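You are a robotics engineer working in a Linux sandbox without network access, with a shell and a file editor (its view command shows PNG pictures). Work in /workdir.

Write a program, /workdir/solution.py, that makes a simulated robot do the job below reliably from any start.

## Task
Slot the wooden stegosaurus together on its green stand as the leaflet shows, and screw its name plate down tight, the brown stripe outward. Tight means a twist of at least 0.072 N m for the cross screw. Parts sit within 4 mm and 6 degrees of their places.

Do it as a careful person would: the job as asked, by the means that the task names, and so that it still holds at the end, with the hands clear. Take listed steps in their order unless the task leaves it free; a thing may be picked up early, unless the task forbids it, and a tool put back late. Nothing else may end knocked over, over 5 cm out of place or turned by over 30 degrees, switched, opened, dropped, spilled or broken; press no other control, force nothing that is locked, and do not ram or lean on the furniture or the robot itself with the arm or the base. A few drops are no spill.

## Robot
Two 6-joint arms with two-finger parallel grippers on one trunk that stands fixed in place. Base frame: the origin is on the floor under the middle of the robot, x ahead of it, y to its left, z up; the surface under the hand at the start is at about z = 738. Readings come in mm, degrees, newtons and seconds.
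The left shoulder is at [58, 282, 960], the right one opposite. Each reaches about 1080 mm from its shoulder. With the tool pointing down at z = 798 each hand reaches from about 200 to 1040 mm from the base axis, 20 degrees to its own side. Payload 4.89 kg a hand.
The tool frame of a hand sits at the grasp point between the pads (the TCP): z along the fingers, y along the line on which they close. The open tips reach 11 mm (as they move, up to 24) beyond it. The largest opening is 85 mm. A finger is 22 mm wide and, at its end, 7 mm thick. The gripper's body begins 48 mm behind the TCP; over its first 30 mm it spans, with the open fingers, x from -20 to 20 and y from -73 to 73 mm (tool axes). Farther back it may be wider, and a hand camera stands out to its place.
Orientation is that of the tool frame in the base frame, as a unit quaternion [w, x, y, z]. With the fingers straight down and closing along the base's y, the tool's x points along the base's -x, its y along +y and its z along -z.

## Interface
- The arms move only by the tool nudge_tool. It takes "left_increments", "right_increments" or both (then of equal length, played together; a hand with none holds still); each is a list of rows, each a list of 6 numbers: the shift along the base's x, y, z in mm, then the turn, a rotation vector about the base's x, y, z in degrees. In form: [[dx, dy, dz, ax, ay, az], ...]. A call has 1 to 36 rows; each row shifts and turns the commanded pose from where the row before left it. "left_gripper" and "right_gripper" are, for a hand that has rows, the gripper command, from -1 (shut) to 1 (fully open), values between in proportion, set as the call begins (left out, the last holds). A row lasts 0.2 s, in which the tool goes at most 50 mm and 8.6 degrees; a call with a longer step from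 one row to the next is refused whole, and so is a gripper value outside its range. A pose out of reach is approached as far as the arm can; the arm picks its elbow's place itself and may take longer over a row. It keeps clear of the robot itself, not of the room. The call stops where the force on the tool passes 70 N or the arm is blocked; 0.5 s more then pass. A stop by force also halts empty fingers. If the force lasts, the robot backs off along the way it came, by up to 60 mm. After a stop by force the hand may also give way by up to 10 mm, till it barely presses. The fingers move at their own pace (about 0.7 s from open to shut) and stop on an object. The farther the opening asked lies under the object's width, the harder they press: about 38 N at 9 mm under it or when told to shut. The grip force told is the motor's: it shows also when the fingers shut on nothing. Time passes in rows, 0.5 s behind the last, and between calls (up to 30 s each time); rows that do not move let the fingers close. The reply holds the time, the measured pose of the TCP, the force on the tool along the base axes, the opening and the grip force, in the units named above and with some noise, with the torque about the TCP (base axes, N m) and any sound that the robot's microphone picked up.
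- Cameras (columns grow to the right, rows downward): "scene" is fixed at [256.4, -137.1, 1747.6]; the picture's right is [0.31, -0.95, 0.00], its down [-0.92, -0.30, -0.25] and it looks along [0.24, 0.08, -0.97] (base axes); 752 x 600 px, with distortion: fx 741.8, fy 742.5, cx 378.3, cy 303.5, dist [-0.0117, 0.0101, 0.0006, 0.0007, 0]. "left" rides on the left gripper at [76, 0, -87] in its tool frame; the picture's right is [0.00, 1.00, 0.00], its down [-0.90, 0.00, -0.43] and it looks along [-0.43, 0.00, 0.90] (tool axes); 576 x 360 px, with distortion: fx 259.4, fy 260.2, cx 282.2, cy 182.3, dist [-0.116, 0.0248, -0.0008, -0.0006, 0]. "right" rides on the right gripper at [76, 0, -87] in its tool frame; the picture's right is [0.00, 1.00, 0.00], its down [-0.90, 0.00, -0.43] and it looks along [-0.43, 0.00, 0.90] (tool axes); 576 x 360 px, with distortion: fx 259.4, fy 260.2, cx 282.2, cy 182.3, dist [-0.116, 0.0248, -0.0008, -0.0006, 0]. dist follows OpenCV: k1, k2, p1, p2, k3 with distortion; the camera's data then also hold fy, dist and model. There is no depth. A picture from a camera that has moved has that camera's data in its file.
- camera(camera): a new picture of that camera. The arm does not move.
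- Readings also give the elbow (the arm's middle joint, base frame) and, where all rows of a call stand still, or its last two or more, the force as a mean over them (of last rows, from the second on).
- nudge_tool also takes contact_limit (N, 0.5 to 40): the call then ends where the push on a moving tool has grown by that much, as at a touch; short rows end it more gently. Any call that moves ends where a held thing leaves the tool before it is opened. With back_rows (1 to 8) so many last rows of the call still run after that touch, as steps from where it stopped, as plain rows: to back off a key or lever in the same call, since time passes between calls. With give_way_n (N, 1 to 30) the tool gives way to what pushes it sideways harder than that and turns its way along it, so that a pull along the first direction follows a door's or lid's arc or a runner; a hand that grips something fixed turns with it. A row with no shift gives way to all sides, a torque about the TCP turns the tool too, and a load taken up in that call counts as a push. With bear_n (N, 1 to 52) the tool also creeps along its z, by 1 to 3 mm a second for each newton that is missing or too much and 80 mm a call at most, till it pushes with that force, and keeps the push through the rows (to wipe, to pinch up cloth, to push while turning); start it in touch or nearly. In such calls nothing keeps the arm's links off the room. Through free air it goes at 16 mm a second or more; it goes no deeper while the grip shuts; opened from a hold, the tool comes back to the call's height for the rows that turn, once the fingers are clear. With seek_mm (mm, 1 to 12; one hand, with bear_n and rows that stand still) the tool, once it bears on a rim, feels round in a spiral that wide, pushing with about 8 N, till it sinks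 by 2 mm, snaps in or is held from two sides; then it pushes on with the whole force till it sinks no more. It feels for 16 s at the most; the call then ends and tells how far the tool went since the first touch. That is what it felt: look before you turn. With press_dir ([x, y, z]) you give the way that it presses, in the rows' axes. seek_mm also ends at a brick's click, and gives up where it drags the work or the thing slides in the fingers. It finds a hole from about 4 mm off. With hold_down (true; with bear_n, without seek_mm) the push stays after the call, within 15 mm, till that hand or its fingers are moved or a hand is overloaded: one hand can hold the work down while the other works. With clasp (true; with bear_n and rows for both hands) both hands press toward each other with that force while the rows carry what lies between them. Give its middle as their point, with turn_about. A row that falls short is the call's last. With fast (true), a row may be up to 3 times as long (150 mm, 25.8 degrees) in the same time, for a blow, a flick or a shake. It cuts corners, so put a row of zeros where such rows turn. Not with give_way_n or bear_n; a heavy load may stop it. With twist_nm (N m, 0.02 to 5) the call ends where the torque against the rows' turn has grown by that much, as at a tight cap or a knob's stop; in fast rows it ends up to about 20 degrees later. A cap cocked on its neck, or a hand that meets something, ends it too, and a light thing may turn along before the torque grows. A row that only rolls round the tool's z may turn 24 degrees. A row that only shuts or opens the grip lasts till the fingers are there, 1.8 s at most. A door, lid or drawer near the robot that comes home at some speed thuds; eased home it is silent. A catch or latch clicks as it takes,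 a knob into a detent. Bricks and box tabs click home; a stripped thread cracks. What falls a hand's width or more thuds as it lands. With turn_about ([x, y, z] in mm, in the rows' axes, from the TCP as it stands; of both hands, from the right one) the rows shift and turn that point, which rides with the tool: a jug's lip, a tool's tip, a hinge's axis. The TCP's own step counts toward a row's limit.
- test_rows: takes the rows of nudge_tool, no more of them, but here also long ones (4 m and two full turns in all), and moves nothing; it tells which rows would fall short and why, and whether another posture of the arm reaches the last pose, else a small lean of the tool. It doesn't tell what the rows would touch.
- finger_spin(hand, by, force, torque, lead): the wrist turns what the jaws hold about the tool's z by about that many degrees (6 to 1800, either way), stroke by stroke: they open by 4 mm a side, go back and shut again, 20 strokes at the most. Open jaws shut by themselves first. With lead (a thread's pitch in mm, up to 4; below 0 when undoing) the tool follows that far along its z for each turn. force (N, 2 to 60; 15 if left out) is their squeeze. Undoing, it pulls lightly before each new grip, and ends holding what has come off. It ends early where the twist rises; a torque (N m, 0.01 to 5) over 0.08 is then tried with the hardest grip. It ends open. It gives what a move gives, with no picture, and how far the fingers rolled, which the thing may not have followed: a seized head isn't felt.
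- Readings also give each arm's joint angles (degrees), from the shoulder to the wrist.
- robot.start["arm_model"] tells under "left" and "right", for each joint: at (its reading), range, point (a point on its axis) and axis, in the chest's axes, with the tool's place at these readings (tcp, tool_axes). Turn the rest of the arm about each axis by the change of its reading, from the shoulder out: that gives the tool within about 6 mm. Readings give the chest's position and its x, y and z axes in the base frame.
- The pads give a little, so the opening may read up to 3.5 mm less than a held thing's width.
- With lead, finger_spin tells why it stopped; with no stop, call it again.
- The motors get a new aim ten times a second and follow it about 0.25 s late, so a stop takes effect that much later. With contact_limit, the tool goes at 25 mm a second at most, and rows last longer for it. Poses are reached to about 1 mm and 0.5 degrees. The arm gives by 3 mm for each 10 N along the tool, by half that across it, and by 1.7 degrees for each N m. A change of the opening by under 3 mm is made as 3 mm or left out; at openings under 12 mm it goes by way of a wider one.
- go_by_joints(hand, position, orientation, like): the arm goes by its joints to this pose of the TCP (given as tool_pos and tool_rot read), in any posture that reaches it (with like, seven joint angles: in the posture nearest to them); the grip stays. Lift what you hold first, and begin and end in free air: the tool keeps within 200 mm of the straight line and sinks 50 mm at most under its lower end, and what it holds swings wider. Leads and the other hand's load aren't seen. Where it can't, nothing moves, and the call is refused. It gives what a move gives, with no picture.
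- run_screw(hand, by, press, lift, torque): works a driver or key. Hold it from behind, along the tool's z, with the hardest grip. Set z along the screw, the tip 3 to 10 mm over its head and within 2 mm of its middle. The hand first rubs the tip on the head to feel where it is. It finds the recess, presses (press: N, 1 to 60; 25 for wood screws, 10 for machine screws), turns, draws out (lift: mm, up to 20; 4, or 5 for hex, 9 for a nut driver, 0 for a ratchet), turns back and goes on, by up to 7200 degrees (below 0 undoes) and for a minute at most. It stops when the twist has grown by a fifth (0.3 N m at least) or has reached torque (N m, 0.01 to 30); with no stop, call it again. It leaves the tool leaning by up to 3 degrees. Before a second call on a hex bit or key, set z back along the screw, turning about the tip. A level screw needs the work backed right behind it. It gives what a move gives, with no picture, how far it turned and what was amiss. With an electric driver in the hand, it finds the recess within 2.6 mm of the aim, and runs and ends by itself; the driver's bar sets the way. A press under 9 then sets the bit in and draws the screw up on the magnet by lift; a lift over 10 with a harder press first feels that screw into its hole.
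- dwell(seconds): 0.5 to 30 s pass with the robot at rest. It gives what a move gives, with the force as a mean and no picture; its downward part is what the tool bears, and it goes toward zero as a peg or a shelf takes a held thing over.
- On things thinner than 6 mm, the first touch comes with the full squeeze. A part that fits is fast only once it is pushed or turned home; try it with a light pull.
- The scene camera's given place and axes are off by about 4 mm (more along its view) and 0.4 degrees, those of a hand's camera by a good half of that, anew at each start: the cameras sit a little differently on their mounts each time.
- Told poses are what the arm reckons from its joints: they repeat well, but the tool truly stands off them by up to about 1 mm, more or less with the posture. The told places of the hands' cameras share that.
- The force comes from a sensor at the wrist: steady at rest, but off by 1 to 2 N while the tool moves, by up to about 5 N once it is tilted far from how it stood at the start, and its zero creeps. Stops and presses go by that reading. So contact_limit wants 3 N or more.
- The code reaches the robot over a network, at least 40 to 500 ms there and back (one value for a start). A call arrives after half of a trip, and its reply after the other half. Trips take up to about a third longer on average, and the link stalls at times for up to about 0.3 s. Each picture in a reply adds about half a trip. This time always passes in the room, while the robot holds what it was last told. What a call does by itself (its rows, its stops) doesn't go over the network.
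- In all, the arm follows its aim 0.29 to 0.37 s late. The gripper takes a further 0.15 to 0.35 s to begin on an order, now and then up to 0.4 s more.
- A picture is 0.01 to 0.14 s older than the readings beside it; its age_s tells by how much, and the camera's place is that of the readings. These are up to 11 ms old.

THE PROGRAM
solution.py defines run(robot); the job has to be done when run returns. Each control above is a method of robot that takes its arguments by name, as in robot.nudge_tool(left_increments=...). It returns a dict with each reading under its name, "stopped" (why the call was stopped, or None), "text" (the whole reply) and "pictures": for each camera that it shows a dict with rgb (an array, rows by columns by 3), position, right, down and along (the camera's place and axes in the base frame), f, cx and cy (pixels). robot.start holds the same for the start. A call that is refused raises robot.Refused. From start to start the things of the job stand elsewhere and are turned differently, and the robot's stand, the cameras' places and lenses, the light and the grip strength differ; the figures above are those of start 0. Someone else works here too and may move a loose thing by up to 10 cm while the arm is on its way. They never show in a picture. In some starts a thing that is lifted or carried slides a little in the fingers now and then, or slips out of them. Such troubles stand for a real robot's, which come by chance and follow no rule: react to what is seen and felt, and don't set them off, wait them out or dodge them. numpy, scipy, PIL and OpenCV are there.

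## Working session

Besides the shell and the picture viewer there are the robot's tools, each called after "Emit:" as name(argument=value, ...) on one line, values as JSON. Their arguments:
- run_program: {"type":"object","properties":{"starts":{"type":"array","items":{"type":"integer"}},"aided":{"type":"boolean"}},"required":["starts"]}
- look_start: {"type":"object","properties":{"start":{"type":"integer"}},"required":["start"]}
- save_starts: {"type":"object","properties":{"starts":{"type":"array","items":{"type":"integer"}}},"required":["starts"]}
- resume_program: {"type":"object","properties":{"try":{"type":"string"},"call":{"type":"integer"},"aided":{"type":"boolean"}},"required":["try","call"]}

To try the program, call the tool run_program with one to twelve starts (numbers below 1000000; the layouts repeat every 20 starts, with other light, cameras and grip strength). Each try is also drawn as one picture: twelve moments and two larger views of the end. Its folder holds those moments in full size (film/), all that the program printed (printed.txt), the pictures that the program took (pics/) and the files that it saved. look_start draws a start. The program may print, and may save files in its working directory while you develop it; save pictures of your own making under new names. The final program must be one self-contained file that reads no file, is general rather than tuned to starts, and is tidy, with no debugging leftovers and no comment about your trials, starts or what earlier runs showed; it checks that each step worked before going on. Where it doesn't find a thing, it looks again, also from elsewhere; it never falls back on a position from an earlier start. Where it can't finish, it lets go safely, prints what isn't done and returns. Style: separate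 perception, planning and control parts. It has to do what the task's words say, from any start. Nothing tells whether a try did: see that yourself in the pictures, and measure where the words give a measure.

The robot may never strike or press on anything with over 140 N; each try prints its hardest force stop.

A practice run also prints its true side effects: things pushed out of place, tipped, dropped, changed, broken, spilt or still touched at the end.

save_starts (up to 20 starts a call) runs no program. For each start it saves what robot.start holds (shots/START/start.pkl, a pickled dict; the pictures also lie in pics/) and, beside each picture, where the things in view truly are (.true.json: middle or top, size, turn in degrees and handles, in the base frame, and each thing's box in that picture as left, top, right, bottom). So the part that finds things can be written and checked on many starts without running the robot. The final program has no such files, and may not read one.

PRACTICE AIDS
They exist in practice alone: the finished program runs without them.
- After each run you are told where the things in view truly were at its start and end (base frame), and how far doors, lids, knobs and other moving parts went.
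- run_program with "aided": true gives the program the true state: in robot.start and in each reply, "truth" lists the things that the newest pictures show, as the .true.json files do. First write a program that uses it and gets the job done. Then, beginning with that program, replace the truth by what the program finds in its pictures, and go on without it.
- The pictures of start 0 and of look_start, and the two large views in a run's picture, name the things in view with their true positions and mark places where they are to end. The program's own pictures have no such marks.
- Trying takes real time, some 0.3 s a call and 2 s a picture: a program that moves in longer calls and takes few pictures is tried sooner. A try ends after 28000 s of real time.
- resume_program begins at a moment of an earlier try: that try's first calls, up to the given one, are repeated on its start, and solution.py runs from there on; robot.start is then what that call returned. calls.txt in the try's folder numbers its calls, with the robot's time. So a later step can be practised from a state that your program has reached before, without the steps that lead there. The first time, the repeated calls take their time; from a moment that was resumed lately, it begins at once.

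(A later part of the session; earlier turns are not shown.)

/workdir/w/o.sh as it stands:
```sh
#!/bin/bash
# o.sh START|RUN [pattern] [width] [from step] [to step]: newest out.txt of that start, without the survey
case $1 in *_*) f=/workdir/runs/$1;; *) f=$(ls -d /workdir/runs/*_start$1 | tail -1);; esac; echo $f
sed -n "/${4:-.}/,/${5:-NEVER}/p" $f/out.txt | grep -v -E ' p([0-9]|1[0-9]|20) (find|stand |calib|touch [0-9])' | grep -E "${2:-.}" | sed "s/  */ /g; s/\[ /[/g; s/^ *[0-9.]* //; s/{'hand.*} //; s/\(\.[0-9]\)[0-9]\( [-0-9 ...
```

```bash
cd /workdir/w; cat src/35_search.py
```

```text
# ======================================================================================
# Perception: finding things
# ======================================================================================

# Evidence from which a thing is taken to be where it was fitted, no other place is tried, and no wider fit.
LIKELY, SURE, CLEAR = 0.24, 0.38, 0.6


class Chart:
    """A square of the table's plan, onto whose levels the pictures are laid."""

    CELL, COARSE = 3.0, 6

    def __init__(self, pictures, middle, span):
        self.pictures, self.count = pictures, int(2 * span / self.CELL / self.COARSE) * self.COARSE
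        self.corner = np.asarray(middle, float)[:2] - span
        self._layers, self._levels = {}, {}

    def _layer(self, z):
        """For each picture, the pixel that shows each cell of the level, and that pixel's weight."""
        if z not in self._layers:
            ticks = (np.arange(0, self.count, self.COARSE) + (self.COARSE - 1) / 2) * self.CELL
            x, y = np.meshgrid(ticks + self.corner[0], ticks + self.corner[1])
            self._layers[z] = [np.float32(p.project(np.dstack([x, y, np.full_like(x, z)]))) for p in self.pictures]
        maps = [cv2.resize(coarse, (self.count, self.count)) for coarse in self._layers[z]]
        return [(pixels, sample(picture.open_view, pixels)) for picture, pixels in zip(self.pictures, maps)]

    def level(self, colour, z):
        """For each cell of the level, the share of the pictures that have the colour there."""
        z = 4 * round(z / 4)
        if (colour, z) not in self._levels:
            self._levels = {key: level for key, level in self._levels.items() if key[0] == colour}
            layer = self._layer(z)
            votes = sum(sample(p.tint(colour), pixels) * weight for p, (pixels, weight) in zip(self.pictures, layer))
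            self._levels[colour, z] = votes / (sum(weight for _, weight in layer) + 0.7)
        return self._levels[colour, z]

    def fill(self, shape, pose):
        """The share of the shape at this pose that has its colour."""
        points = apply(pose, shape.faces[::max(1, len(shape.faces) // 40)])
        cells = np.clip(np.int32(np.round((points[:, :2] - self.corner) / self.CELL)), 0, self.count - 1)
        return np.mean([self.level(shape.colour, z)[row, column] for (column, row), z in zip(cells, points[:, 2])])

    def _match(self, colour, points, weights):
        total = np.zeros((self.count, self.count), np.float32)
        for (x, y, z), weight in zip(points, weights):
            dx, dy = (int(np.clip(round(v / self.CELL), 1 - self.count, self.count - 1)) for v in (x, y))
            here = np.s_[max(-dy, 0):self.count - max(dy, 0), max(-dx, 0):self.count - max(dx, 0)]
            there = np.s_[max(dy, 0):self.count + min(dy, 0), max(dx, 0):self.count + min(dx, 0)]
            total[here] += np.float32(weight) * self.level(colour, z)[there]
        return total

    def guesses(self, shape, rest, count):
        """The poses, turned and shifted from the resting one, at which the shape best fills a patch of its colour."""
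        random = np.random.default_rng(0)
        halo = shape.points + 7 * unit(shape.left + shape.right)
        halo = halo[cdist(halo, shape.cloud).min(1) > 6]
        inside = np.vstack([shape.faces, shape.points - unit(shape.left + shape.right)])
        if not shape.tinted.all():
            inside = shape.points[shape.tinted]
        lowest = apply(rest, shape.points)[:, 2].min()
        inside, halo = (random.permutation(p[p[:, 2] < lowest + 105])[:70] for p in (apply(rest, inside), apply(rest, halo)))
        weights = np.r_[np.full(len(inside), 1 / len(inside)), np.full(len(halo), -0.8 / len(halo))]
        peaks = []
        for yaw in np.arange(0, 360, 6 if shape.radius > 60 else 15):
            score = self._match(shape.colour, apply(turn(z=yaw), np.vstack([inside, halo])), weights)
            for _ in range(count):
                _, best, _, cell = cv2.minMaxLoc(score)
                peaks.append((best, shift(*(self.corner + self.CELL * np.array(cell))) @ turn(z=yaw) @ rest))
                cv2.circle(score, cell, 6, -1, -1)
        chosen = []
        for score, pose in sorted(peaks, key=lambda peak: -peak[0])[:40 * count]:
            if len(chosen) < count and score > 0.05 and not any(is_near(pose, other, 16, 28) for other in chosen):
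                chosen.append(pose)
        return chosen


def best_pictures(body, pictures, others, count):
    """The pictures that show the most of the body, and largest."""
    cloud = body.cloud[::max(1, len(body.shape.cloud) // 60)]
    others = [other for other in others if other is not body]
    worth = np.array([picture.shows(cloud, others).mean() / norm(picture.eye - body.middle) for picture in pictures])
    return [pictures[i] for i in np.argsort(-worth)[:count] if worth[i] > 0]


def prominence(screw, pictures, others):
    """About 2 where a lying screw stands out from its surround as rough and grey; well below 1 at other things."""
    def blurred(plan, width):
        return cv2.GaussianBlur(plan, (0, 0), 2 * width)

    x, y = np.meshgrid(*[np.arange(-24, 24, 0.5)] * 2)
    points = apply(shift(*screw.middle) @ turn(z=bearing(screw.pose[:3, 2])), np.dstack([x, y, 0 * x]))
    inside, ring = (np.abs(x) < 8) & (np.abs(y) < np.where(x > 3, 4.5, 2.5)), np.abs(np.hypot(x / 16, y / 13) - 1.15) < 0.15
    ratios = []
    for picture in pictures:
        open_ring = picture.shows(points[ring], others)
        if open_ring.mean() > 0.3 and picture.shows(points[inside], others).mean() > 0.7:
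            rgb = sample(picture.rgb, picture.project(points))
            grey, coloured = np.log(rgb.mean(2) + 20), np.ptp(blurred(rgb, 1), axis=2) / (rgb.max(2) + 15)
            dy, dx = np.gradient(blurred(grey, 0.7))
            xx, yy, xy = blurred(dx * dx, 2), blurred(dy * dy, 2), blurred(dx * dy, 2)
            corners = np.sqrt(np.maximum(2 * (xx + yy) - np.hypot(2 * (xx - yy), 4 * xy), 0))
            detail = blurred(np.abs(blurred(grey, 0.7) - blurred(grey, 2.5)), 1)
            rough = np.prod([plan[inside].mean() / (np.percentile(plan[ring][open_ring], 70) + 0.02) for plan in (corners, detail)])
            ratios.append(np.sqrt(rough) * ramp(coloured[inside].mean() - 0.7 * np.percentile(coloured[ring][open_ring], 30), 0.16, 0.08))
    return float(np.median(ratios)) / 1.5 if ratios else 0.0


def evidence(body, pictures, others):
    """From 0 to about 0.7: how well the pictures bear out the body's edges and its colour."""
    shape, score = body.shape, agreement(body, pictures, others)
    if shape is SHAPES["screw"] and body.pose[2, 2] < 0.3:
        return score * min(2.0, prominence(body, pictures, [other for other in others if other is not body]))
    if not shape.colour or not score:
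        return score
    skin = shape.faces if shape.tinted.all() else shape.points[shape.tinted]
    points, within = (apply(body.pose, p) for p in (skin, np.clip(skin, shape.box.low + 1.5, shape.box.high - 1.5)))
    tints = [sample(p.tint(shape.colour), p.project(within)[None])[0, p.shows(points, {body, *others})] for p in pictures]
    return score * float(ramp(np.concatenate(tints + [[0]]).mean(), 0.08, 0.4))


def likeliest(name, guesses, pictures, others, spread=(3, 3, 0.5, 0, 0, 4)):
    """The body that is fitted from the guess that the pictures bear out best, and how well they do."""
    best, most = None, 0.0
    for pose in guesses:
        body = Body(name, shape_of(name), pose)
        views = best_pictures(body, pictures, others, 5)
        level = inverse(pose) @ shift(*body.middle)
        Fit([body], views, [Freedom([body], spread, level)], others).search().refine()
        score = evidence(body, views, others)
        if score > most and is_possible(body, others):
            best, most = body, score
    return best, most


def is_possible(body, others):
    """Whether the body has room of its own and, if it is the leaflet, faces the robot from beyond the rest."""
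    if body.name == "leaflet":
        return body.pose[0, 1] > 0.5 and all(apply(inverse(body.pose), other.middle)[1] < 0 for other in others)
    return not any(overlap(body, other) for other in others)


def overlap(body, other):
    """Whether most of the body lies inside the other one."""
    if norm(body.middle - other.middle) > other.shape.radius:
        return False
    points = apply(inverse(other.pose), body.cloud)
    return np.mean(np.min([block.distance(points) for block in other.shape.blocks], axis=0) < 1.5) > 0.8


def distinct(shape, poses):
    """The poses without those at which the shape fills much the same space as at an earlier one."""
    kept = []
    for pose in poses:
        cloud = apply(pose, shape.cloud[::7])
        if all(cdist(cloud, apply(other, shape.cloud)).min(1).max() > 7 for other in kept):
            kept.append(pose)
    return kept


def stripe_contrast(plate, pictures, others):
    """How much darker the plate is where its stripe should be than along its other long edge."""
    lines = [apply(plate.pose, [(x, y, PLATE_HEIGHT) for x in range(-44, 45, 4)]) for y in (-STRIPE_Y, STRIPE_Y)]
    ratios = [[0.0]]
    for picture in pictures:
        stripe, plain = (sample(picture.rgb, picture.project(line)[None])[0, :, 1] + 1 for line in lines)
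        ratios.append(np.log(plain / stripe)[picture.shows(lines[0], others) & picture.shows(lines[1], others)])
    return float(np.median(np.concatenate(ratios)))


def right_way_round(plate, pictures, others):
    """The plate's pose with its stripe where the pictures show it; with none in sight it lies face down."""
    contrast = stripe_contrast(plate, best_pictures(plate, pictures, others, 4), others)
    if abs(contrast) < 0.15:
        return plate.pose @ shift(z=PLATE_HEIGHT) @ turn(x=180)
    return plate.pose if contrast > 0 else plate.pose @ turn(z=180)


def green_patches(pictures, level):
    """The middles of the green patches that may be the stand, the likeliest first."""
    patches = []
    for picture in pictures:
        for outline in cv2.findContours(np.uint8(picture.tint("green") > 0.5), cv2.RETR_EXTERNAL, cv2.CHAIN_APPROX_NONE)[0]:
            plan = picture.on_level(outline[:, 0], level)
            share = cv2.contourArea(np.float32(plan[:, :2])) / (STAND_LENGTH * STAND_WIDTH)
            if len(outline) > 40 and 0.15 < share < 1.5 and 200 < plan[:, 0].mean() < 1100:
                patches.append((abs(share - 1), plan.mean(0)))
    return [middle for _, middle in sorted(patches, key=lambda patch: patch[0])]


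def weighted_median(values, weights):
    order = np.argsort(values, axis=0)
    running = np.cumsum(np.take_along_axis(weights, order, 0), axis=0)
    middle = np.take_along_axis(order, np.argmax(running >= running[-1] / 2, axis=0)[None], 0)
    return np.take_along_axis(values, middle, 0)[0]


def table_marks(pictures, points, bodies):
    """For a grid of points on the table: how rough, how unlike its surround, how coloured and how often seen each is."""
    layers, views = [], []
    for picture in pictures:
        rgb = cv2.GaussianBlur(picture.rgb, (0, 0), 0.6)
        grey = rgb.mean(2)
        window = 2 * int(np.clip(16 * picture.focal[0] / (picture.eye[2] - points[0, 0, 2]), 8, 40)) + 1
        ground = np.float32(cv2.medianBlur(np.uint8(np.clip(grey, 0, 255)), window))
        rough = np.sqrt(np.maximum(cv2.cornerMinEigenVal(np.log(grey + 20), window // 8 * 2 + 1), 0)) * window
        unlike = np.abs(grey - ground) / (ground + 1) * (ground > 35)
        coloured = np.ptp(cv2.GaussianBlur(rgb, (0, 0), 1), axis=2) / (rgb.max(2) + 15)
        view = picture.open_view.copy()
        for body in bodies:
            for block in body.shape.blocks:
                picture.blank(view, apply(body.pose, block.skin(8)))
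        pixels = picture.project(points)
        layers.append(sample(np.dstack([rough, unlike, coloured]), pixels))
        views.append(sample(cv2.erode(view, np.ones((7, 7), np.uint8)), pixels) > 0.99)
    weights = [np.float32(view / norm(points - picture.eye) ** 3) for view, picture in zip(views, pictures)]
    rows = [weighted_median(np.array(values), np.dstack([shares] * 3)) for values, shares in zip(zip(*layers), zip(*weights))]
    return [*cv2.split(np.array(rows)), np.float32(sum(views))]


def glints(pictures, middle, span, bodies, thorough):
    """The places of small, rough, colourless things on the bare table, the clearest first."""
    cell = 1.5
    ticks = np.arange(-span, span, cell)
    points = np.dstack([*np.meshgrid(ticks, ticks), np.zeros((len(ticks),) * 2)]) + middle
    rough, unlike, coloured, seen = table_marks(pictures, points, bodies)

    def around(plan, blur, radius=0, percentile=50):
        plan = cv2.GaussianBlur(plan, (0, 0), blur / cell)
        steps = {tuple(np.int32(np.round(heading(angle)[:2] * radius / cell))) for angle in range(0, 360, 20)}
        return np.percentile([np.roll(plan, step, (0, 1)) for step in steps], percentile, axis=0)

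    score = np.maximum(np.minimum(around(rough, 2.5), 4.5) - around(rough * (seen > 0), 1.5, 17, 80), 0)
    score *= np.minimum(around(unlike, 3), 0.3) / (1 + 3 * around(unlike * (seen > 0), 1, 14, 80))
    score *= ramp(np.maximum(around(coloured, 2), around(coloured * (seen > 0), 1, 14, 80)), 0.2, 0.1)
    views, margin = (2, 5) if thorough else (3, 13)
    return peaks(score * (cv2.erode(seen, cv2.getStructuringElement(cv2.MORPH_ELLIPSE, (margin, margin))) >= views), points, 0.15)


def peaks(score, points, least):
    """The points of a grid at which a score has its highest peaks."""
    places = []
    while len(places) < 12 and score.max() > least:
        column, row = cv2.minMaxLoc(score)[3]
        places.append(points[row, column])
        cv2.circle(score, (column, row), 9, 0, -1)
    return places


def blots(pictures, body, bodies):
    """The places of small grey things on the broad tops of a coloured body."""
    places = []
    for block in (block for block in body.shape.blocks if (block.high - block.low)[:2].min() > 30):
        x, y = np.meshgrid(*[np.arange(low + 3, high - 3, 1.5) for low, high in zip(block.low[:2], block.high[:2])])
        points = apply(body.pose @ block.pose, np.dstack([x, y, np.full_like(x, block.high[2] + LYING_HEIGHT)]))
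        votes, seen = np.zeros(x.shape), np.full(x.shape, 0.5)
        for picture in pictures:
            shown = picture.shows(points.reshape(-1, 3), bodies).reshape(x.shape)
            if shown.sum() > 100:
                rgb = sample(picture.rgb, picture.project(points))
                grey, coloured = rgb.mean(2), np.ptp(rgb, axis=2) / (rgb.max(2) + 15)
                votes += shown * ramp(coloured / (np.median(coloured[shown]) + 0.01), 0.7, 0.4) * ramp(grey / (np.median(grey[shown]) + 1), 0.25, 0.5)
                seen += shown
        score = np.float32(votes / seen)
        places += peaks(cv2.GaussianBlur(score, (0, 0), 1.5) - cv2.GaussianBlur(score, (0, 0), 6), points, 0.25)
    return places


def lying_screw(place, yaw):
    """The pose of a screw that lies on the table with its middle at this place and its tip that way."""
    return shift(*place) @ turn(z=yaw) @ turn(y=-78) @ shift(z=-SCREW_LENGTH / 2)


def resting_poses(name, level, fallen):
    """The poses, but for place and yaw, in which a thing is set out on the table, or lies on a level after a fall."""
    if not fallen:
        heights = {"stand": STAND_HEIGHT, "backbone": REST_FLOOR, "screwdriver": DRIVER_FLOOR, "name plate": PLATE_SHELF}
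        return [shift(z=level + heights.get(name, RACK_FLOOR * (name in RACKED)))]
    turns = {"backbone": [turn(x=90), turn(x=-90)], "head": [turn(x=angle) for angle in (0, 90, -90, 180)] + [turn(y=90)],
             "screwdriver": [turn(y=80)], "name plate": [turn()]}.get(name, [turn(y=90)])
    return [shift(z=level - apply(pose, shape_of(name).points)[:, 2].min()) @ pose for pose in turns]


def hints(name, world):
    """Where a thing is likely to be, given its seat and the holders and the held things that are known."""
    def slots(rack):
        return RACK_PITCH * (np.arange(len(RACKS[rack])) - (len(RACKS[rack]) - 1) / 2)

    offsets = {}
    if name in RACKS:
        offsets = {part: [shift(x, 0, -RACK_FLOOR) for x in slots(name)] for part in RACKS[name]}
    elif name in RACKED:
        offsets = {rack: [shift(x, 0, RACK_FLOOR) for x in slots(rack)] for rack in RACKS}
    elif name == "backbone rest":
        offsets = {"backbone": [shift(z=-REST_FLOOR)]}
    elif name == "fittings stand":
        offsets = {"screwdriver": [turn(z=yaw) @ shift(-DRIVER_X, 0, -DRIVER_FLOOR) for yaw in range(0, 360, 8)]}
    elif name == "name plate":
        offsets = {"fittings stand": [shift(PLATE_X, 0, PLATE_SHELF) @ turn(z=yaw) for yaw in (0, 180)]}
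    if name in SEATS and SEATS[name].is_ready(world):
        offsets[SEATS[name].base] = [raised(SEATS[name].pose, share * SEATS[name].bite) for share in (0, 0.5, 1)]
    return [world.bodies[other].pose @ offset for other in offsets if other in world.bodies for offset in offsets[other]]


def find(name, chart, world, fallen=False):
    """The body of that name, if the chart's pictures show it."""
    shape, others = shape_of(name), world.besides(*world.group(world.bodies[name]) if name in world.bodies else ())
    guesses = sorted(hints(name, world), key=lambda pose: -chart.fill(shape, pose))
    best, most = likeliest(name, distinct(shape, guesses[:16])[:6], chart.pictures, others)
    flat, aslant = (3, 3, 0.5, 0, 0, 4), (3, 3, 4, 7, 7, 5)
    falls = [(world.table + height, True, spread) for spread in (flat, aslant) for height in (0, STAND_HEIGHT)]
    for level, lying, spread in [(world.table, False, flat)] + falls * fallen:
        for rest in resting_poses(name, level, lying):
            if most < SURE:
                body, score = likeliest(name, distinct(shape, chart.guesses(shape, rest, 8))[:5], chart.pictures, others, spread)
                best, most = (body, score) if score > most else (best, most)
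    if name == "screwdriver" and best:
        best, most = likeliest(name, [best.pose @ turn(z=yaw) for yaw in range(0, 180, 15)], chart.pictures, others)
    note("find", name, most, best and best.pose) #DEV
    if most < LIKELY:
        return None
    if name == "name plate":
        best.pose = right_way_round(best, chart.pictures, others)
    return best


def find_stand(picture, near, table):
    """The stand in a picture from a camera that isn't calibrated yet, over a table of uncertain height."""
    guesses = Chart([picture], near, 300).guesses(SHAPES["stand"], shift(z=table + STAND_HEIGHT), 4)
    stand, _ = likeliest("stand", guesses, [picture], [], (4, 4, 12, 0, 0, 3))
    if stand:
        stand, score = likeliest("stand", [stand.pose, stand.pose @ turn(z=180)], [picture], [], (3, 3, 6, 0, 0, 2))
        note("stand", score, stand.pose) #DEV
        if score > LIKELY:
            return stand
    return None


def calibrate(stand, pictures, height_spread):
    """Fits the stand and the mount of the camera that took the pictures; gives the mount's correction, or None."""
    mount = Freedom(pictures, (2, 2, 3, 0.3, 0.3, 0.3), separately=True)
    fit = Fit([stand], pictures, [Freedom([stand], (3, 3, height_spread, 0, 0, 2)), mount]).search().refine((4, 3, 2, 1.5, 1))
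    turned = Body("stand", stand.shape, stand.pose @ turn(z=180))
    if agreement(turned, pictures) > agreement(stand, pictures):
        stand.pose = turned.pose
    fit.refine((1, 0.8, 0.8))
    note("calibrated", stand.pose, inverse(pictures[0].told) @ pictures[0].pose, np.array([agreement(stand, [p]) for p in pictures])) #DEV
    if min(agreement(stand, [picture]) for picture in pictures) < LIKELY:
        return None
    return inverse(pictures[0].told) @ pictures[0].pose


def finger_offset(hand, pictures):
    """How far the open fingers stand aside from their told place, as the hand's own pictures have it."""
    offsets = []
    for picture in map(copy.copy, pictures):
        told, picture.screens = picture.told @ inverse(hand.mount), []
        tips = Body("tips", finger_tips(FULL_OPENING), told)
        Fit([tips], [picture], [Freedom([tips], (1, 1, 1, 0, 0, 0))]).search().refine()
        offsets.append((inverse(told) @ tips.pose)[1, 3])
    return shift(y=np.median(offsets))


def refit(body, pictures, world):
    """Fits a body anew near where it was, first along with what it sits in, and gives the evidence for it."""
    others, level = world.besides(), inverse(body.pose) @ shift(*body.middle)
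    sway = 90 / body.shape.radius
    together = Freedom(dict.fromkeys([body, *world.group(body.root)]), (1.5, 1.5, 0.3, 0, 0, sway), level)
    Fit(list(dict.fromkeys([body, body.root])), pictures, [together], others).search().refine()
    Fit([body], pictures, [Freedom([body], (0.7, 0.7, 0.3, 0.5, 0.5, sway / 3), level)], others).refine()
    return evidence(body, pictures, others)


def find_screw(name, place, pictures, others):
    """The screw that lies, or stands on its head, at about this place, if close pictures show one."""
    screw, score = None, 0.0
    for aside in [0, *(5 * heading(angle) for angle in range(0, 360, 60))]:
        if score < CLEAR + 0.1:
            guesses = [lying_screw(place + aside, yaw) for yaw in range(0, 360, 30)]
            guesses.append(raised(shift(*place + aside) @ turn(x=180), SCREW_LENGTH - LYING_HEIGHT))
            screw, score = max((screw, score), likeliest(name, guesses, pictures, others, (2, 2, 0.3, 0, 0, 10)), key=lambda fit: fit[1])
    note("screw", place, score, screw and screw.pose) #DEV
    return screw if score > SURE else None


def fit_hold(hand, pictures, world):
    """Finds how far the load has slid and turned between the pads, and gives the freedom that it has left there."""
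    load, others, gripped = hand.load, world.besides(), hand.pose @ hand.gripped
    pads = inverse(hand.gripped) @ shift(z=finger_reach(hand.opening) - 6)
    cant, trials = 3 if load.name.startswith("screw") else 0, []
    for scale in (0.5, 1.5, 4) if load.shape.colour else (0.5,):
        load.pose = gripped
        slide = Freedom([load], (2 * scale, 0.35, 2 * scale, cant * scale, 4 * scale, 0), pads)
        Fit([load], pictures, [slide], others).search().search().refine()
        trials.append((evidence(load, pictures, others) - 0.015 * scale, load.pose))
        if trials[-1][0] > CLEAR:
            break
    load.pose = max(trials, key=lambda trial: trial[0])[1]
    if not is_near(load.pose, gripped, 2.5, 3):
        hand.gripped = inverse(hand.pose) @ load.pose
    return Freedom([load], (1, 0.3, 1, 0.5 + cant, 2, 0.5), pads)


def fit_root(root, own, watching, world):
    """Fits a body that stands on the table, as a hand's own pictures have it; gives the freedoms left."""
    pictures, group, others = own + watching, world.group(root), world.besides()
    height = resting_poses(root.name, world.table, False)[0][2, 3]
    world.move(root, frame([*root.pose[:2, 3], height], UP, root.pose[:3, 1]))
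    for scale in (1, 2.5):
        Fit([root], pictures, [Freedom(group, scale * np.array([2, 2, 0.3, 0, 0, 1]))], others).search().refine((1.5,))
        if evidence(root, pictures, others) > SURE:
            break
    freedoms = [Freedom(group, (1.5, 1.5, 1, 0.2, 0.2, 0.7))] + [Freedom([p], (1, 1, 1, 0.3, 0.3, 0.3)) for p in watching]
    Fit([root], pictures, freedoms, others).refine((2, 1.2))
    return freedoms


def fit_play(part, pictures, world):
    """Fits a part within the play that it has in its seat, be it home or not, and gives that freedom."""
    seat, group, others = SEATS[part.name], world.group(part), world.besides()
    play, home = Freedom(group, seat.play, shift(z=seat.joint)), seat.nearest(world, part)
    starts = [home, part.pose] + [raised(home, height) for height in np.arange(3, seat.bite + 1, 3)]
    if part.name == "backbone":
        starts += [home @ about((side * SLOT_X, 0, seat.joint), turn(y=side * angle)) for angle in (1.5, 3, 5) for side in (1, -1)]
    trials = []
    for pose in starts:
        world.move(part, pose)
        Fit([part], pictures, [play], others).search().refine((1.2,))
        trials.append((evidence(part, pictures, others) - 0.025 * bool(trials), part.pose))
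        if trials[-1][0] > CLEAR:
            break
    world.move(part, max(trials, key=lambda trial: trial[0])[1])
    return play


def sight_in(hand, own, watching, root, loose, world):
    """Fits what the hand holds, the body that it is bound for and some loose parts on that, all in one."""
    freedoms = fit_root(root, own, watching, world)
    freedoms.append(fit_hold(hand, own + watching, world))
    freedoms += [fit_play(part, own + watching, world) for part in loose]
    Fit([hand.load, root, *loose], own + watching, freedoms, world.besides()).refine((1.2, 0.8, 0.7))
    note("  sighted", inverse(hand.pose @ hand.hold) @ hand.load.pose, np.array([evidence(b, [p], world.besides()) for b in (hand.load, root, *loose) for p in own + watching]), *[inverse(SEATS[b.name].nearest(world, b)) @ b.pose for b in loose]) #DEV
    hand.hold = inverse(hand.pose) @ hand.load.pose


def follow_sway(backbone, before, after, world):
    """Moves the backbone as two pictures from one place show it to have swayed or sunk under a push."""
    group, start, fitted = world.group(backbone), backbone.pose, []
    if SEATS["backbone"].height(world, backbone) > 2:
        fit_play(backbone, [after], world)
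        return
    for picture in (before, after):
        for _ in range(2):
            Fit([backbone], [picture], [Freedom(group, (1.6, 0.6, 0, 0, 0, 0))], world.besides()).search().refine()
        fitted.append(backbone.pose)
    world.move(backbone, start @ inverse(fitted[0]) @ fitted[1])
    note("  swayed", inverse(start) @ fitted[0], inverse(start) @ backbone.pose) #DEV


def sight_offer(giver, own, taking, world):
    """Fits what a hand offers, along with its finger tips, as the picture of the hand that is to take it has them."""
    load, tips = giver.load, Body("tips", finger_tips(giver.opening), giver.pose)
    taking.screens = [(block, margin) for block, margin in taking.screens if block.distance(tips.cloud).min() > margin]
    slide = fit_hold(giver, [own], world)
    stand_off = Freedom([tips, load, own], (1, 1, 1, 0.3, 0.3, 0.3))
    Fit([tips, load], [taking], [stand_off], world.besides()).search().refine((1.5,))
    Fit([tips, load], [own, taking], [slide, stand_off], world.besides()).refine()
    note("  offered", inverse(giver.pose) @ tips.pose, inverse(tips.pose @ giver.hold) @ load.pose, np.array([evidence(b, [p], world.besides()) for b, p in ((load, own), (load, taking), (tips, taking))])) #DEV
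```

```bash
cd /workdir/w; ./o.sh 82 . 170 "STEP find screw 1" "STEP fit screw 2" | head -70; grep -n -B6 -A4 "left the tool" ../runs/042_start82/calls.log | cut -c1-260 | head -40
```

```text
/workdir/runs/042_start82
c78 p24 STEP find screw 1
c85 p27 screw [588.9 -36.6 734.4] 0.63 [601.6 -37.4 732.8 | -0.0 -78.0 -8.7]
c85 p27 TRUTH oss screw [593 -36 735] y-62 t78 rel[-129. 132. -12.]; oss screw [439 -41 735] y-60 t78 rel[-135. -22. -12.]
c85 p27 STEP find screw 2
c88 p28 > nudge_tool {} ["right hand out of reach, approached as far as the arm can: row 4 (row 4: the arm would meet the robot's body; short by 2.0 mm and 7.0 degrees)"]
c89 p28 > nudge_tool {} ["right hand out of reach, approached as far as the arm can: row 6 (row 6: the arm would meet the robot's body; short by 2.0 mm and 8.0 degrees)"]
c89 p28 screw [171.9 -5.1 734.4] 0.09 [174.5 -5.0 732.8 | -0.0 -78.0 3.9]
c95 p31 screw [435.9 -41.1 734.4] 0.59 [447.3 -42.5 732.8 | 0.0 -78.0 -7.7]
c95 p31 TRUTH oss screw [593 -36 735] y-62 t78 rel[-129. 132. -12.]; oss screw [439 -41 735] y-60 t78 rel[-135. -22. -12.]
c95 p31 STEP fit screw 1
c95 p31 stopover left [20.8 0.0 15.5 | -102.0 0.0 90.0] [522.6 -3.1 733.1 | 0.0 -78.0 81.2]
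c99 p32 hover screw 1 0.75 [601.1 -37.3 732.7 | -0.0 -77.9 -9.4] [-0.1 -0.0 0.4 | -0.7 0.0 -0.1]
c99 p32 TRUTH oss screw [593 -36 735] y-62 t78 rel[-129. 132. -12.]; oss screw [439 -41 735] y-60 t78 rel[-135. -22. -12.]
c102 p32 low -0.16
c104 p32 grasp screw 1 16.4 12.00 [-0.1 -0.2 -0.3]
c124 p38 screw [533.5 -266.5 750.2] 0.09 [536.4 -267.3 748.6 | -0.0 -78.0 36.3]
c124 p38 TRUTH oss screw [522 -15 735] y29 t78 rel[-155. 63. -12.]; oss screw [439 -41 735] y-60 t78 rel[-135. -22. -12.]
c130 p41 screw [405.1 -81.3 750.2] 0.04 [397.1 -68.2 748.5 | 0.0 -78.0 123.8]
c130 p41 TRUTH oss screw [522 -15 735] y29 t78 rel[-155. 63. -12.]; oss screw [439 -41 735] y-60 t78 rel[-135. -22. -12.]
c137 p44 screw [384.6 174.1 749.0] 0.21 [383.6 162.4 747.4 | -0.0 -78.0 -149.5]
c137 p44 TRUTH oss screw [522 -15 735] y29 t78 rel[-155. 63. -12.]; oss screw [439 -41 735] y-60 t78 rel[-135. -22. -12.]
c143 p47 screw [372.3 155.2 749.0] 0.07 [378.2 156.0 747.4 | 0.0 -78.0 91.5]
c143 p47 TRUTH oss screw [522 -15 735] y29 t78 rel[-155. 63. -12.]; oss screw [439 -41 735] y-60 t78 rel[-135. -22. -12.]
c149 p50 screw [458.8 -372.2 748.4] 0.01 [448.4 -377.9 746.7 | 0.0 -78.0 176.7]
c149 p50 TRUTH oss screw [522 -15 735] y29 t78 rel[-155. 63. -12.]; oss screw [439 -41 735] y-60 t78 rel[-135. -22. -12.]
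c177 p63 screw [520.4 -73.4 750.2] 0.03 [520.8 -71.1 748.6 | -0.0 -78.0 125.6]
c177 p63 TRUTH oss screw [522 -15 735] y29 t78 rel[-155. 63. -12.]; oss screw [439 -41 735] y-60 t78 rel[-135. -22. -12.]
c183 p66 screw [521.1 -16.1 734.4] 0.62 [522.6 -6.8 732.8 | -0.0 -78.0 83.4]
c183 p66 TRUTH oss screw [522 -15 735] y29 t78 rel[-155. 63. -12.]; oss screw [439 -41 735] y-60 t78 rel[-135. -22. -12.]
c183 p66 plan screw 1 right [23.8 0.0 1.3 | 180.0 -78.0 180.0] 0.00 left [0.0 0.0 35.0 | 180.0 0.0 180.0] 0.00
c186 p67 hover screw 1 0.58 [522.8 -7.5 732.8 | -0.0 -77.9 82.0] [-0.1 -0.2 0.7 | -1.4 0.0 -0.3]
c186 p67 TRUTH oss screw [522 -15 735] y29 t78 rel[-155. 63. -12.]; oss screw [439 -41 735] y-60 t78 rel[-135. -22. -12.]
c189 p67 low 0.44
c191 p67 grasp screw 1 3.9 4.00 [0.6 -0.1 -0.2]
c192 p67 > nudge_tool {} ['stopped in row 5 (right hand): the held thing left the tool; the commanded pose is now the measured one']
c192 p67 TROUBLE the screw 1 isn't where it was
c194 p67 STEP fit screw 1
c206 p73 screw [333.6 -217.9 738.0] 0.04 [326.6 -210.7 736.3 | 0.0 -78.0 92.2]
c206 p73 TRUTH oss screw [523 -12 735] y29 t78 rel[-158. 64. -12.]; oss screw [439 -41 735] y-60 t78 rel[-135. -22. -12.]
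c212 p76 screw [335.6 -189.5 738.0] 0.04 [328.0 -196.6 736.3 | 0.0 -78.0 -93.9]
c212 p76 TRUTH oss screw [523 -12 735] y29 t78 rel[-158. 64. -12.]; oss screw [439 -41 735] y-60 t78 rel[-135. -22. -12.]
c219 p79 screw [523.2 -13.2 734.4] 0.66 [524.4 -3.9 732.8 | 0.0 -78.0 82.6]
c219 p79 TRUTH oss screw [523 -12 735] y29 t78 rel[-158. 64. -12.]; oss screw [439 -41 735] y-60 t78 rel[-135. -22. -12.]
c219 p79 plan screw 1 left [23.8 0.0 1.3 | 180.0 -78.0 180.0] 0.00 right [0.0 0.0 35.0 | 180.0 0.0 180.0] 0.00
c223 p80 hover screw 1 1.02 [523.2 -4.1 732.8 | -0.0 -78.0 81.5] [-0.1 1.1 0.3 | -1.0 0.0 -0.2]
c223 p80 TRUTH oss screw [523 -12 735] y29 t78 rel[-158. 64. -12.]; oss screw [439 -41 735] y-60 t78 rel[-135. -22. -12.]
c226 p80 low 0.59
c228 p80 grasp screw 1 3.9 4.00 [0. -1.3 -0.7]
c229 p80 > nudge_tool {} ['stopped in row 5 (left hand): the held thing left the tool; the commanded pose is now the measured one']
c229 p80 TROUBLE the screw 1 isn't where it was
c230 p80 STEP fit screw 1
c243 p86 screw [524.8 -5.0 734.4] 0.68 [527.0 3.1 732.8 | -0.0 -78.0 72.1]
c243 p86 TRUTH oss screw [524 -4 735] y24 t78 rel[-166. 66. -12.]; oss screw [439 -41 735] y-60 t78 rel[-135. -22. -12.]
c243 p86 plan screw 1 right [23.8 0.0 1.3 | 180.0 -78.0 180.0] 0.00 left [0.0 0.0 35.0 | 180.0 0.0 180.0] 0.00
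c246 p87 hover screw 1 0.62 [526.8 2.8 732.7 | 0.0 -78.0 76.0] [-0.0 0.1 0.3 | 3.7 -0.0 0.7]
c246 p87 TRUTH oss screw [524 -4 735] y24 t78 rel[-166. 66. -12.]; oss screw [439 -41 735] y-60 t78 rel[-135. -22. -12.]
c249 p87 low 0.28
c251 p87 grasp screw 1 3.9 4.00 [0.7 -0.3 0.1]
c258 p89 offered [-0.1 -0.7 0.0 | 0.2 0.0 -0.0] [0.2 0.0 0.2 | -0.0 0.7 -0.1] [0.2 0.3 0.6]
c261 p89 low 2.19
c263 p89 grasp screw 1 9.0 9.00 [2.8 -2.6 -1.3]
c268 p90 sighted [1.0 -0.4 0.6 | -0.7 -0.3 -0.0] [0.5 0.7 0.6] [0.1 -0.2 0.0 | -0.0 0.0 0.0]
c270 p91 sighted [0.8 -0.3 0.5 | -0.4 0.0 0.0] [0.5 0.7 0.6] [0.1 -0.3 0.0 | -0.0 0.0 0.0]
c273 p91 gauge [6.0 -4.8 6.2 | -0.2 0.0 0.1] [-0.6 0.2 0.9]
c275 p91 tap [0.5 0.4 6.9 | -0.1 -0.0 0.1] [-0.4 0.1 0.2]
c277 p91 tap [-0.6 0.5 -0.5 | -0.0 0.4 0.1] [-1. 0.7 0.8]
c280 p91 > finger_spin ['fingers rolled: 900.0', 'strokes: 7']
c283 p92 seated screw 1 0.51 [-0.0 0.0 -1.6 | 0.0 -0.6 -0.0] name plate 0.62 [0.1 -0.2 0.0 | 0.0 0.0 -0.0]
c283 p92 TRUTH ame plate [426 -177 749] y-86 t0 rel[-0. -43. 2.]; oss screw [424 -139 750] y120 t0 rel[-38. -42. 3.]; oss screw [439 -41 735] y-60 t78 rel[-135. -21. -12.
119-c185 nudge_tool right {'right_increments': [29.9, 7.2, 3.1, -11.7, 8.9, -62.4, 10]} [522.1, -3.0, 796.3] [0.1, -0.3, -0.2] [0.03, 0.04, -0.03] 17.2 None None
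120-c187 nudge_tool right {'right_increments': [0.6, -0.8, -11.3, -0.1, 0.0, -1.5, 4], 'contact_limit': 4.0} [522.5, -4.0, 784.4] [0.5, 0.0, 0.4] [-0.01, 0.08, 0.0] 17.2 None None
121-c188 nudge_tool right {'right_increments': [0.3, 0.0, -26.0, -0.0, 0.0, 0.0, 10], 'contact_limit': 4.0} [522.1, -3.9, 758.5] [0.6, -0.1, 0.1] [0.01, 0.1, 0.0] 17.2 None None
122-c189 nudge_tool right {'right_increments': [1.5, -0.1, -5.8, -0.2, 0.0, 0.0, 7], 'contact_limit': 3.0} [523.5, -4.0, 755.8] [0.3, 0.2, 0.3] [-0.03, 0.06, 0.0] 17.2 stopped in row 5 (right hand): the force on the tool changed by as much as was asked; the co
123-c190 nudge_tool right {'right_increments': [0.6, -0.0, 0.3, -0.1, 0.0, 0.0, 1]} [524.6, -3.7, 755.9] [0.4, 0.3, 0.6] [0.0, 0.05, -0.02] 17.2 None None
124-c191 nudge_tool right {'right_increments': [0.0, 0.0, 0.0, 0.0, 0.0, 0.0, 1], 'right_gripper': -1.0} [524.1, -4.0, 755.9] [0.6, -0.1, -0.2] [0.0, 0.08, -0.01] 3.9 None None
125:c192 nudge_tool right {'right_increments': [0.2, -0.1, 16.0, -0.3, -0.2, -0.0, 5]} [524.5, -4.0, 772.4] [0.3, 0.1, -0.3] [-0.01, 0.04, -0.02] 0.0 stopped in row 5 (right hand): the held thing left the tool; the commanded pose is now the measured one None
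126-c193 nudge_tool left {'left_increments': [0.0, 0.0, 0.0, 0.0, 0.0, 0.0, 1], 'left_gripper': 0.0023529411764706687} [429.0, 479.2, 1071.8] [-0.2, -0.5, -0.6] [0.08, 0.0, 0.03] 42.5 None None
127-c194 nudge_tool right {'right_increments': [0.0, 0.0, 30.0, 0.0, 0.0, 0.0, 9], 'contact_limit': 15.0} [524.4, -3.9, 802.5] [0.2, 0.0, -0.5] [-0.01, 0.04, -0.04] 0.0 None None
128-c195 nudge_tool right {'right_increments': [-17.0, 9.8, 123.5, -2.8, -14.0, -55.0, 9]} [507.4, 5.6, 926.1] [0.8, 0.0, -0.1] [-0.02, 0.13, -0.03] 0.0 None None
129-c197 nudge_tool right {'right_increments': [41.1, -18.4, -0.1, 1.1, 7.6, -119.9, 17]} [549.2, -12.8, 926.4] [0.8, 0.4, -0.3] [-0.08, 0.14, 0.0] 0.0 None None
--
143-c222 nudge_tool left {'left_increments': [96.1, -479.5, -274.9, -0.1, -0.1, 82.6, 21]} [525.5, -0.2, 797.2] [0.1, -0.5, -0.3] [0.08, 0.03, 0.03] 16.4 None None
144-c224 nudge_tool left {'left_increments': [-1.1, -0.3, -10.9, -0.0, -0.0, -1.1, 4], 'contact_limit': 4.0} [524.2, -0.4, 786.2] [0.2, -0.5, -0.4] [0.06, 0.04, 0.02] 16.4 None None
145-c225 nudge_tool left {'left_increments': [0.1, -0.1, -27.0, -0.0, -0.0, -0.0, 10], 'contact_limit': 4.0} [524.2, -0.5, 759.2] [0.2, -0.9, -0.2] [0.12, 0.06, 0.03] 16.4 None None
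146-c226 nudge_tool left {'left_increments': [0.1, -0.0, -6.2, -0.0, -0.0, -0.0, 8], 'contact_limit': 3.0} [524.3, -0.6, 755.6] [-0.1, -1.5, -0.4] [0.23, 0.03, 0.03] 16.4 stopped in row 6 (left hand): the force on the tool changed by as much as was asked; the 
147-c227 nudge_tool left {'left_increments': [0.1, -0.0, 0.3, -0.0, -0.1, -0.0, 1]} [524.3, -0.6, 755.6] [0.1, -1.3, -0.8] [0.18, 0.04, 0.03] 16.4 None None
148-c228 nudge_tool left {'left_increments': [0.0, 0.0, 0.0, 0.0, 0.0, 0.0, 1], 'left_gripper': -1.0} [524.3, -0.6, 755.6] [0.0, -1.3, -0.7] [0.18, 0.02, 0.03] 3.9 None None
149:c229 nudge_tool left {'left_increments': [-0.3, 0.1, 15.9, 0.0, 0.1, 0.0, 5]} [524.0, -0.4, 772.2] [0.2, -0.3, -1.0] [0.02, 0.04, 0.02] 0.0 stopped in row 5 (left hand): the held thing left the tool; the commanded pose is now the measured one None
150-c230 nudge_tool left {'left_increments': [0.0, 0.0, 30.0, 0.0, 0.0, 0.0, 9], 'contact_limit': 15.0} [524.1, -0.7, 802.5] [0.4, -0.2, -1.4] [0.03, 0.08, 0.0] 0.0 None None
151-c231 nudge_tool left {'left_increments': [-94.0, 479.6, 268.9, -0.1, -0.2, -81.6, 20]} [429.4, 479.5, 1071.6] [-0.1, -1.3, -1.1] [0.18, -0.01, 0.02] 0.0 None None
152-c232 nudge_tool right {'right_increments': [80.8, 467.7, -143.1, -0.0, -8.1, -0.1, 13]} [509.7, -12.4, 928.2] [0.4, -0.4, 0.2] [0.04, 0.07, -0.01] 0.0 None None
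153-c234 nudge_tool right {'right_increments': [36.8, 3.7, -2.2, -7.6, 15.7, -93.4, 14]} [546.9, -8.7, 925.7] [0.7, 0.2, 0.0] [-0.02, 0.08, 0.0] 0.0 None None
```

```bash
cd /workdir/runs; for d in 03[2-9]_* 04*; do [ -f $d/out.txt ] && echo $d $(grep -E -A1 -B1 "grasp screw [12] .* 4.00" $d/out.txt | grep -E "low|left the tool|grasp" | sed -E 's/.* low (.*)/low \1/; s/.*grasp screw . ([0-9.]*).*/w\1;/; s/.*left the tool.*/LOST;/' | tr '\n' ' '); done; grep -n "finger_reach" -A4 /workdir/w/src/20_shapes.py | head -30; grep -n "SHANK\b\|SCREW_LENGTH =" /workdir/w/src/20_shapes.py | head
```

```text
032_start44 low -0.17 w4.00; low -0.31 w4.00;
032_start45 low -0.14 w4.00; low -0.26 w4.00;
032_start50 low -0.34 w4.00; low -0.09 w4.00;
032_start6 low -0.16 w4.00; low -0.02 w4.00;
033_start44
034_start44
035_start21
035_start43
035_start44 low -0.26 w4.00; low -0.42 w3.60;
035_start45 low -0.68 w3.70; low -0.67 w4.00;
035_start49
035_start50 low -0.34 w4.00; low -0.01 w3.60;
036_start50
037_start44
037_start50
038_start50
039_start60 low -0.12 w3.90; low -0.35 w3.90; LOST; low 0.11 w3.90;
039_start61 low -0.18 w4.10; low 0.01 w4.10; LOST;
039_start62 low -0.44 w4.10; low -0.23 w4.10;
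039_start63 low -0.36 w4.10; low -0.37 w4.10;
039_start64 low -0.13 w3.60; low -0.20 w3.60;
039_start69
040_start61 low 0.12 w4.10; low 0.18 w3.60;
040_start62 low -0.52 w4.10; low -0.39 w4.10; low -0.34 w4.10;
040_start65 low -0.33 w3.90; low -0.51 w3.90;
040_start67 w0.00; w4.10; w4.10;
040_start68 low -1.05 w4.00; low -0.97 w4.00;
040_start69 low -0.87 w4.00; low -0.82 w3.60;
042_start70 low 0.81 w3.80; low 0.38 w3.80;
042_start71 low 0.58 w4.20; low 0.58 w3.40;
042_start72 low 0.23 w4.10; low 0.39 w4.10;
042_start82 low 0.44 w3.90; LOST; low 0.59 w3.90; LOST; low 0.28 w3.90; low 0.50 w3.90;
042_start87 low 0.23 w4.10; low 0.36 w4.10; low 0.72 w0.00; low 1.05 w0.00; low 0.76 w0.00;
042_start89
337:def finger_reach(opening):
338-    """How far the finger tips stand beyond the TCP: they swing forward as they close."""
339-    return float(np.sqrt(57.5 ** 2 - (opening / 2 - 5.6) ** 2) - 33.0)
340-
341-
--
352:    tip, inner = finger_reach(opening), opening / 2
353-    knuckle, heel = (0, inner + 7.6, tip - 44.5), (0, inner + 25.6, tip - 51)
354-    crank = (0, np.interp(opening, [0, 22, 50, 85], [54, 60, 64, 64]), np.interp(opening, [0, 85], [-62, -87]))
355-    finger = [Block(np.eye(4), [-11, inner, tip - 37.5], [11, inner + 7, tip]),
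356-              Block(np.eye(4), [-8, inner + 7, tip - 42], [8, inner + 13, tip - 6]),
--
367:    shape, tip = Shape(None, 2.0), finger_reach(opening)
368-    for side in (1, -1):
369-        shape.prism(rectangle(FINGER_WIDTH, 5.1, 0, side * (opening / 2 + 3.75)), tip - 37.5, tip - 1)
370-    return shape.done()
371-
258:SCREW_LENGTH, SHANK_LENGTH, SHANK, SCREW_HEAD, THREAD_DEPTH, THREAD_PITCH = 16.0, 12.0, 4.0, 9.0, 5.0, 0.8
```

```bash
cd /workdir/runs; grep -H "left the tool" 03*/calls.log 04*/calls.log | sed 's/; the commanded.*//' | cut -c1-260; grep -E "sighted \[" 042_start82/out.txt | sed 's/  */ /g' | cut -c1-80 | awk '{print $2,$5,$6,$7,$9,$10,$11}' | tr '\n' ';' | cut -c1-2500
```

```text
030_start44/calls.log:c254 nudge_tool left {'left_increments': [-30.7, 23.4, -65.6, 36.0, -4.1, -13.2, 6]} [586.1, 27.6, 818.1] [0.9, 0.0, -0.6] [0.0, 0.13, -0.01] 0.0 stopped in row 5 (left hand): the held thing left the tool
031_start6/calls.log:c113 nudge_tool left {'left_increments': [-1.7, 0.5, 2.2, -0.0, 0.0, 0.0, 3]} [392.9, -36.1, 800.2] [0.2, 0.1, -0.1] [-0.02, 0.02, -0.01] 0.0 stopped in row 3 (left hand): the held thing left the tool
032_start45/calls.log:c64 nudge_tool left {'left_increments': [-0.9, 0.1, 32.3, -0.1, -0.2, -0.1, 10], 'contact_limit': 15.0} [593.6, -54.6, 787.9] [-0.3, -0.2, 0.0] [0.03, -0.03, -0.01] 0.0 stopped in row 3 (left hand): the held thing left the tool
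035_start21/calls.log:c83 nudge_tool left {'left_increments': [0.4, -0.3, 32.2, -0.1, 0.0, 0.1, 10], 'contact_limit': 15.0} [500.8, 59.5, 785.8] [-0.6, 0.1, -0.5] [0.0, -0.07, -0.01] 0.0 stopped in row 4 (left hand): the held thing left the tool
038_start50/calls.log:c439 nudge_tool left {'left_increments': [-0.0, 0.3, 23.6, 0.3, -0.1, -0.1, 4]} [694.6, 67.2, 910.4] [-1.3, -1.4, 1.0] [0.2, -0.16, 0.05] 0.0 stopped in row 4 (left hand): the held thing left the tool
039_start60/calls.log:c557 nudge_tool right {'right_increments': [211.2, -24.7, 60.1, 25.0, 75.9, -221.5, 32]} [375.4, -95.9, 819.9] [-0.3, 0.7, -0.2] [-0.08, 0.02, 0.02] 0.0 stopped in row 10 (right hand): the held thing left the tool
039_start61/calls.log:c66 nudge_tool left {'left_increments': [0.2, 0.1, 32.6, 0.0, -0.0, 0.0, 10], 'contact_limit': 15.0} [406.0, 87.2, 798.9] [-0.2, 0.2, -0.3] [-0.03, -0.03, -0.01] 0.0 stopped in row 4 (left hand): the held thing left the tool
039_start61/calls.log:c209 nudge_tool right {'right_increments': [-1.0, 95.1, 58.8, 38.5, 42.7, -121.5, 19]} [546.7, 1.6, 854.2] [-1.3, 0.2, 0.0] [0.01, -0.14, -0.06] 0.0 stopped in row 14 (right hand): the held thing left the tool
040_start61/calls.log:c689 nudge_tool left {'left_increments': [0.0, -0.1, 23.9, -0.0, 0.0, 0.1, 4]} [553.0, 314.0, 879.3] [0.6, 0.0, -1.0] [0.0, 0.09, -0.01] 0.0 stopped in row 4 (left hand): the held thing left the tool
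040_start67/calls.log:c552 nudge_tool left {'left_increments': [0.0, 0.0, 30.0, 0.0, 0.0, 0.0, 9], 'contact_limit': 15.0} [426.3, -57.2, 774.5] [-0.5, 0.9, -1.0] [-0.15, -0.03, -0.01] 0.0 stopped in row 3 (left hand): the held thing left the tool
040_start67/calls.log:c701 nudge_tool right {'right_increments': [0.0, 0.0, 0.0, 0.0, 0.0, 0.0, 1], 'right_gripper': -1.0} [430.2, -480.5, 1078.6] [0.6, -0.7, 0.2] [0.09, 0.1, -0.04] 1.3 stopped in row 1 (left hand): the held thing left the tool
040_start67/calls.log:c737 nudge_tool right {'right_increments': [0.2, -0.5, 23.9, 0.0, 0.0, 0.0, 4]} [464.1, -225.6, 827.2] [1.3, -0.6, -1.0] [0.11, 0.18, 0.03] 0.0 stopped in row 4 (right hand): the held thing left the tool
042_start82/calls.log:c192 nudge_tool right {'right_increments': [0.2, -0.1, 16.0, -0.3, -0.2, -0.0, 5]} [524.5, -4.0, 772.4] [0.3, 0.1, -0.3] [-0.01, 0.04, -0.02] 0.0 stopped in row 5 (right hand): the held thing left the tool
042_start82/calls.log:c229 nudge_tool left {'left_increments': [-0.3, 0.1, 15.9, 0.0, 0.1, 0.0, 5]} [524.0, -0.4, 772.2] [0.2, -0.3, -1.0] [0.02, 0.04, 0.02] 0.0 stopped in row 5 (left hand): the held thing left the tool
042_start87/calls.log:c209 nudge_tool left {'left_increments': [0.0, 24.7, 31.0, -0.1, 0.0, 0.0, 5]} [529.0, -86.2, 906.7] [-1.0, 0.9, -3.8] [-0.39, -0.11, 0.06] 0.0 stopped in row 5 (right hand): the held thing left the tool
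c70 [-0.17 -1.11 0.31 -0.03 0.08 0.11];c72 [-0.07 0.52 0.24 0.01 0.34 0.04];c268 [1.01 -0.40 0.60 -0.75 -0.35 -0.03];c270 [0.87 -0.38 0.57 -0.43 0.05 0.03];c308 [0.39 0.24 0.28 0.55 -0.17 0.02];c310 [0.19 0.46 0.21 0.98 0.10 0.02];c334 [1.50 -0.33 -0.29 -0.08 -1.42 0.01];c337 [-1.40 -0.48 -0.28 -0.76 1.28 0.00];c345 [0.06 -0.94 -0.22 -0.21 -0.09 0.01];c352 [-0.28 0.85 0.77 0.45 0.38 -0.00];c361 [0.52 -0.47 2.15 -0.24 -0.65 0.02];c364 [-0.48 0.09 -0.30 0.12 0.46 -0.01];c372 [0.53 -1.92 -0.91 -0.51 -0.43 0.00];c381 [-0.57 1.83 1.04 0.83 0.25 -0.01];c384 [0.09 0.02 0.71 -0.17 0.05 0.00];c406 [-0.03 0.72 -0.71 -0.06 0.10 0.06];c409 [-0.25 0.12 0.15 -0.04 0.01 -0.09];c436 [-0.50 -0.22 -4.12 0.28 0.31 -0.05];c439 [0.86 0.36 1.02 -0.09 -0.43 0.09];c462 [0.58 0.40 -5.89 0.10 -0.59 0.13];c465 [-0.21 -0.02 -0.38 0.03 0.06 0.11];c471 [1.51 0.13 0.21 0.01 -1.27 -0.19];c474 [1.64 0.19 -0.40 0.21 -1.67 0.03];c476 [-0.03 -0.13 0.13 -0.01 -0.03 -0.05];c480 [0.55 -0.20 -0.19 -0.20 -0.44 0.14];c486 [-0.44 -0.13 -0.28 -0.05 0.59 0.00];c503 [-0.48 -0.96 0.63 -0.11 0.10 -0.03];c506 [0.04 0.40 -0.27 0.11 0.00 0.09];c512 [0.38 -0.21 -0.13 -0.50 -0.07 -0.05];c534 [0.29 -0.31 -0.82 0.20 -0.10 -0.04];c551 [-0.19 -0.19 -0.03 -0.34 0.05 0.09];c554 [0.35 -0.16 -0.04 0.31 -0.04 -0.09];c559 [-0.21 0.86 0.16 0.76 0.03 -0.07];c571 [-0.23 -0.47 -0.54 -1.16 0.01 0.05];c588 [-0.69 0.08 0.40 -0.35 0.21 -0.02];c591 [0.44 0.40 0.13 0.77 -0.20 -0.04];c611 [-0.23 -1.50 0.44 -0.57 0.00 0.00];c614 [-0.31 0.11 0.13 0.30 0.25 0.02];c646 [-0.06 0.27 0.38 -0.04 0.01 -0.10];c649 [-0.12 0.58 -1.04 0.02 0.06 0.08];c664 [0.32 0.15 0.61 0.75 -0.01 0.08];c676 [-0.38 -0.94 0.13 -0.66 -0.01 -0.10];c717 [-0.22 -0.42 -0.27 -0.03 -2.86 0.09];c720 [0.51 -0.39 0.37 -0.01 1.23 0.11];
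```

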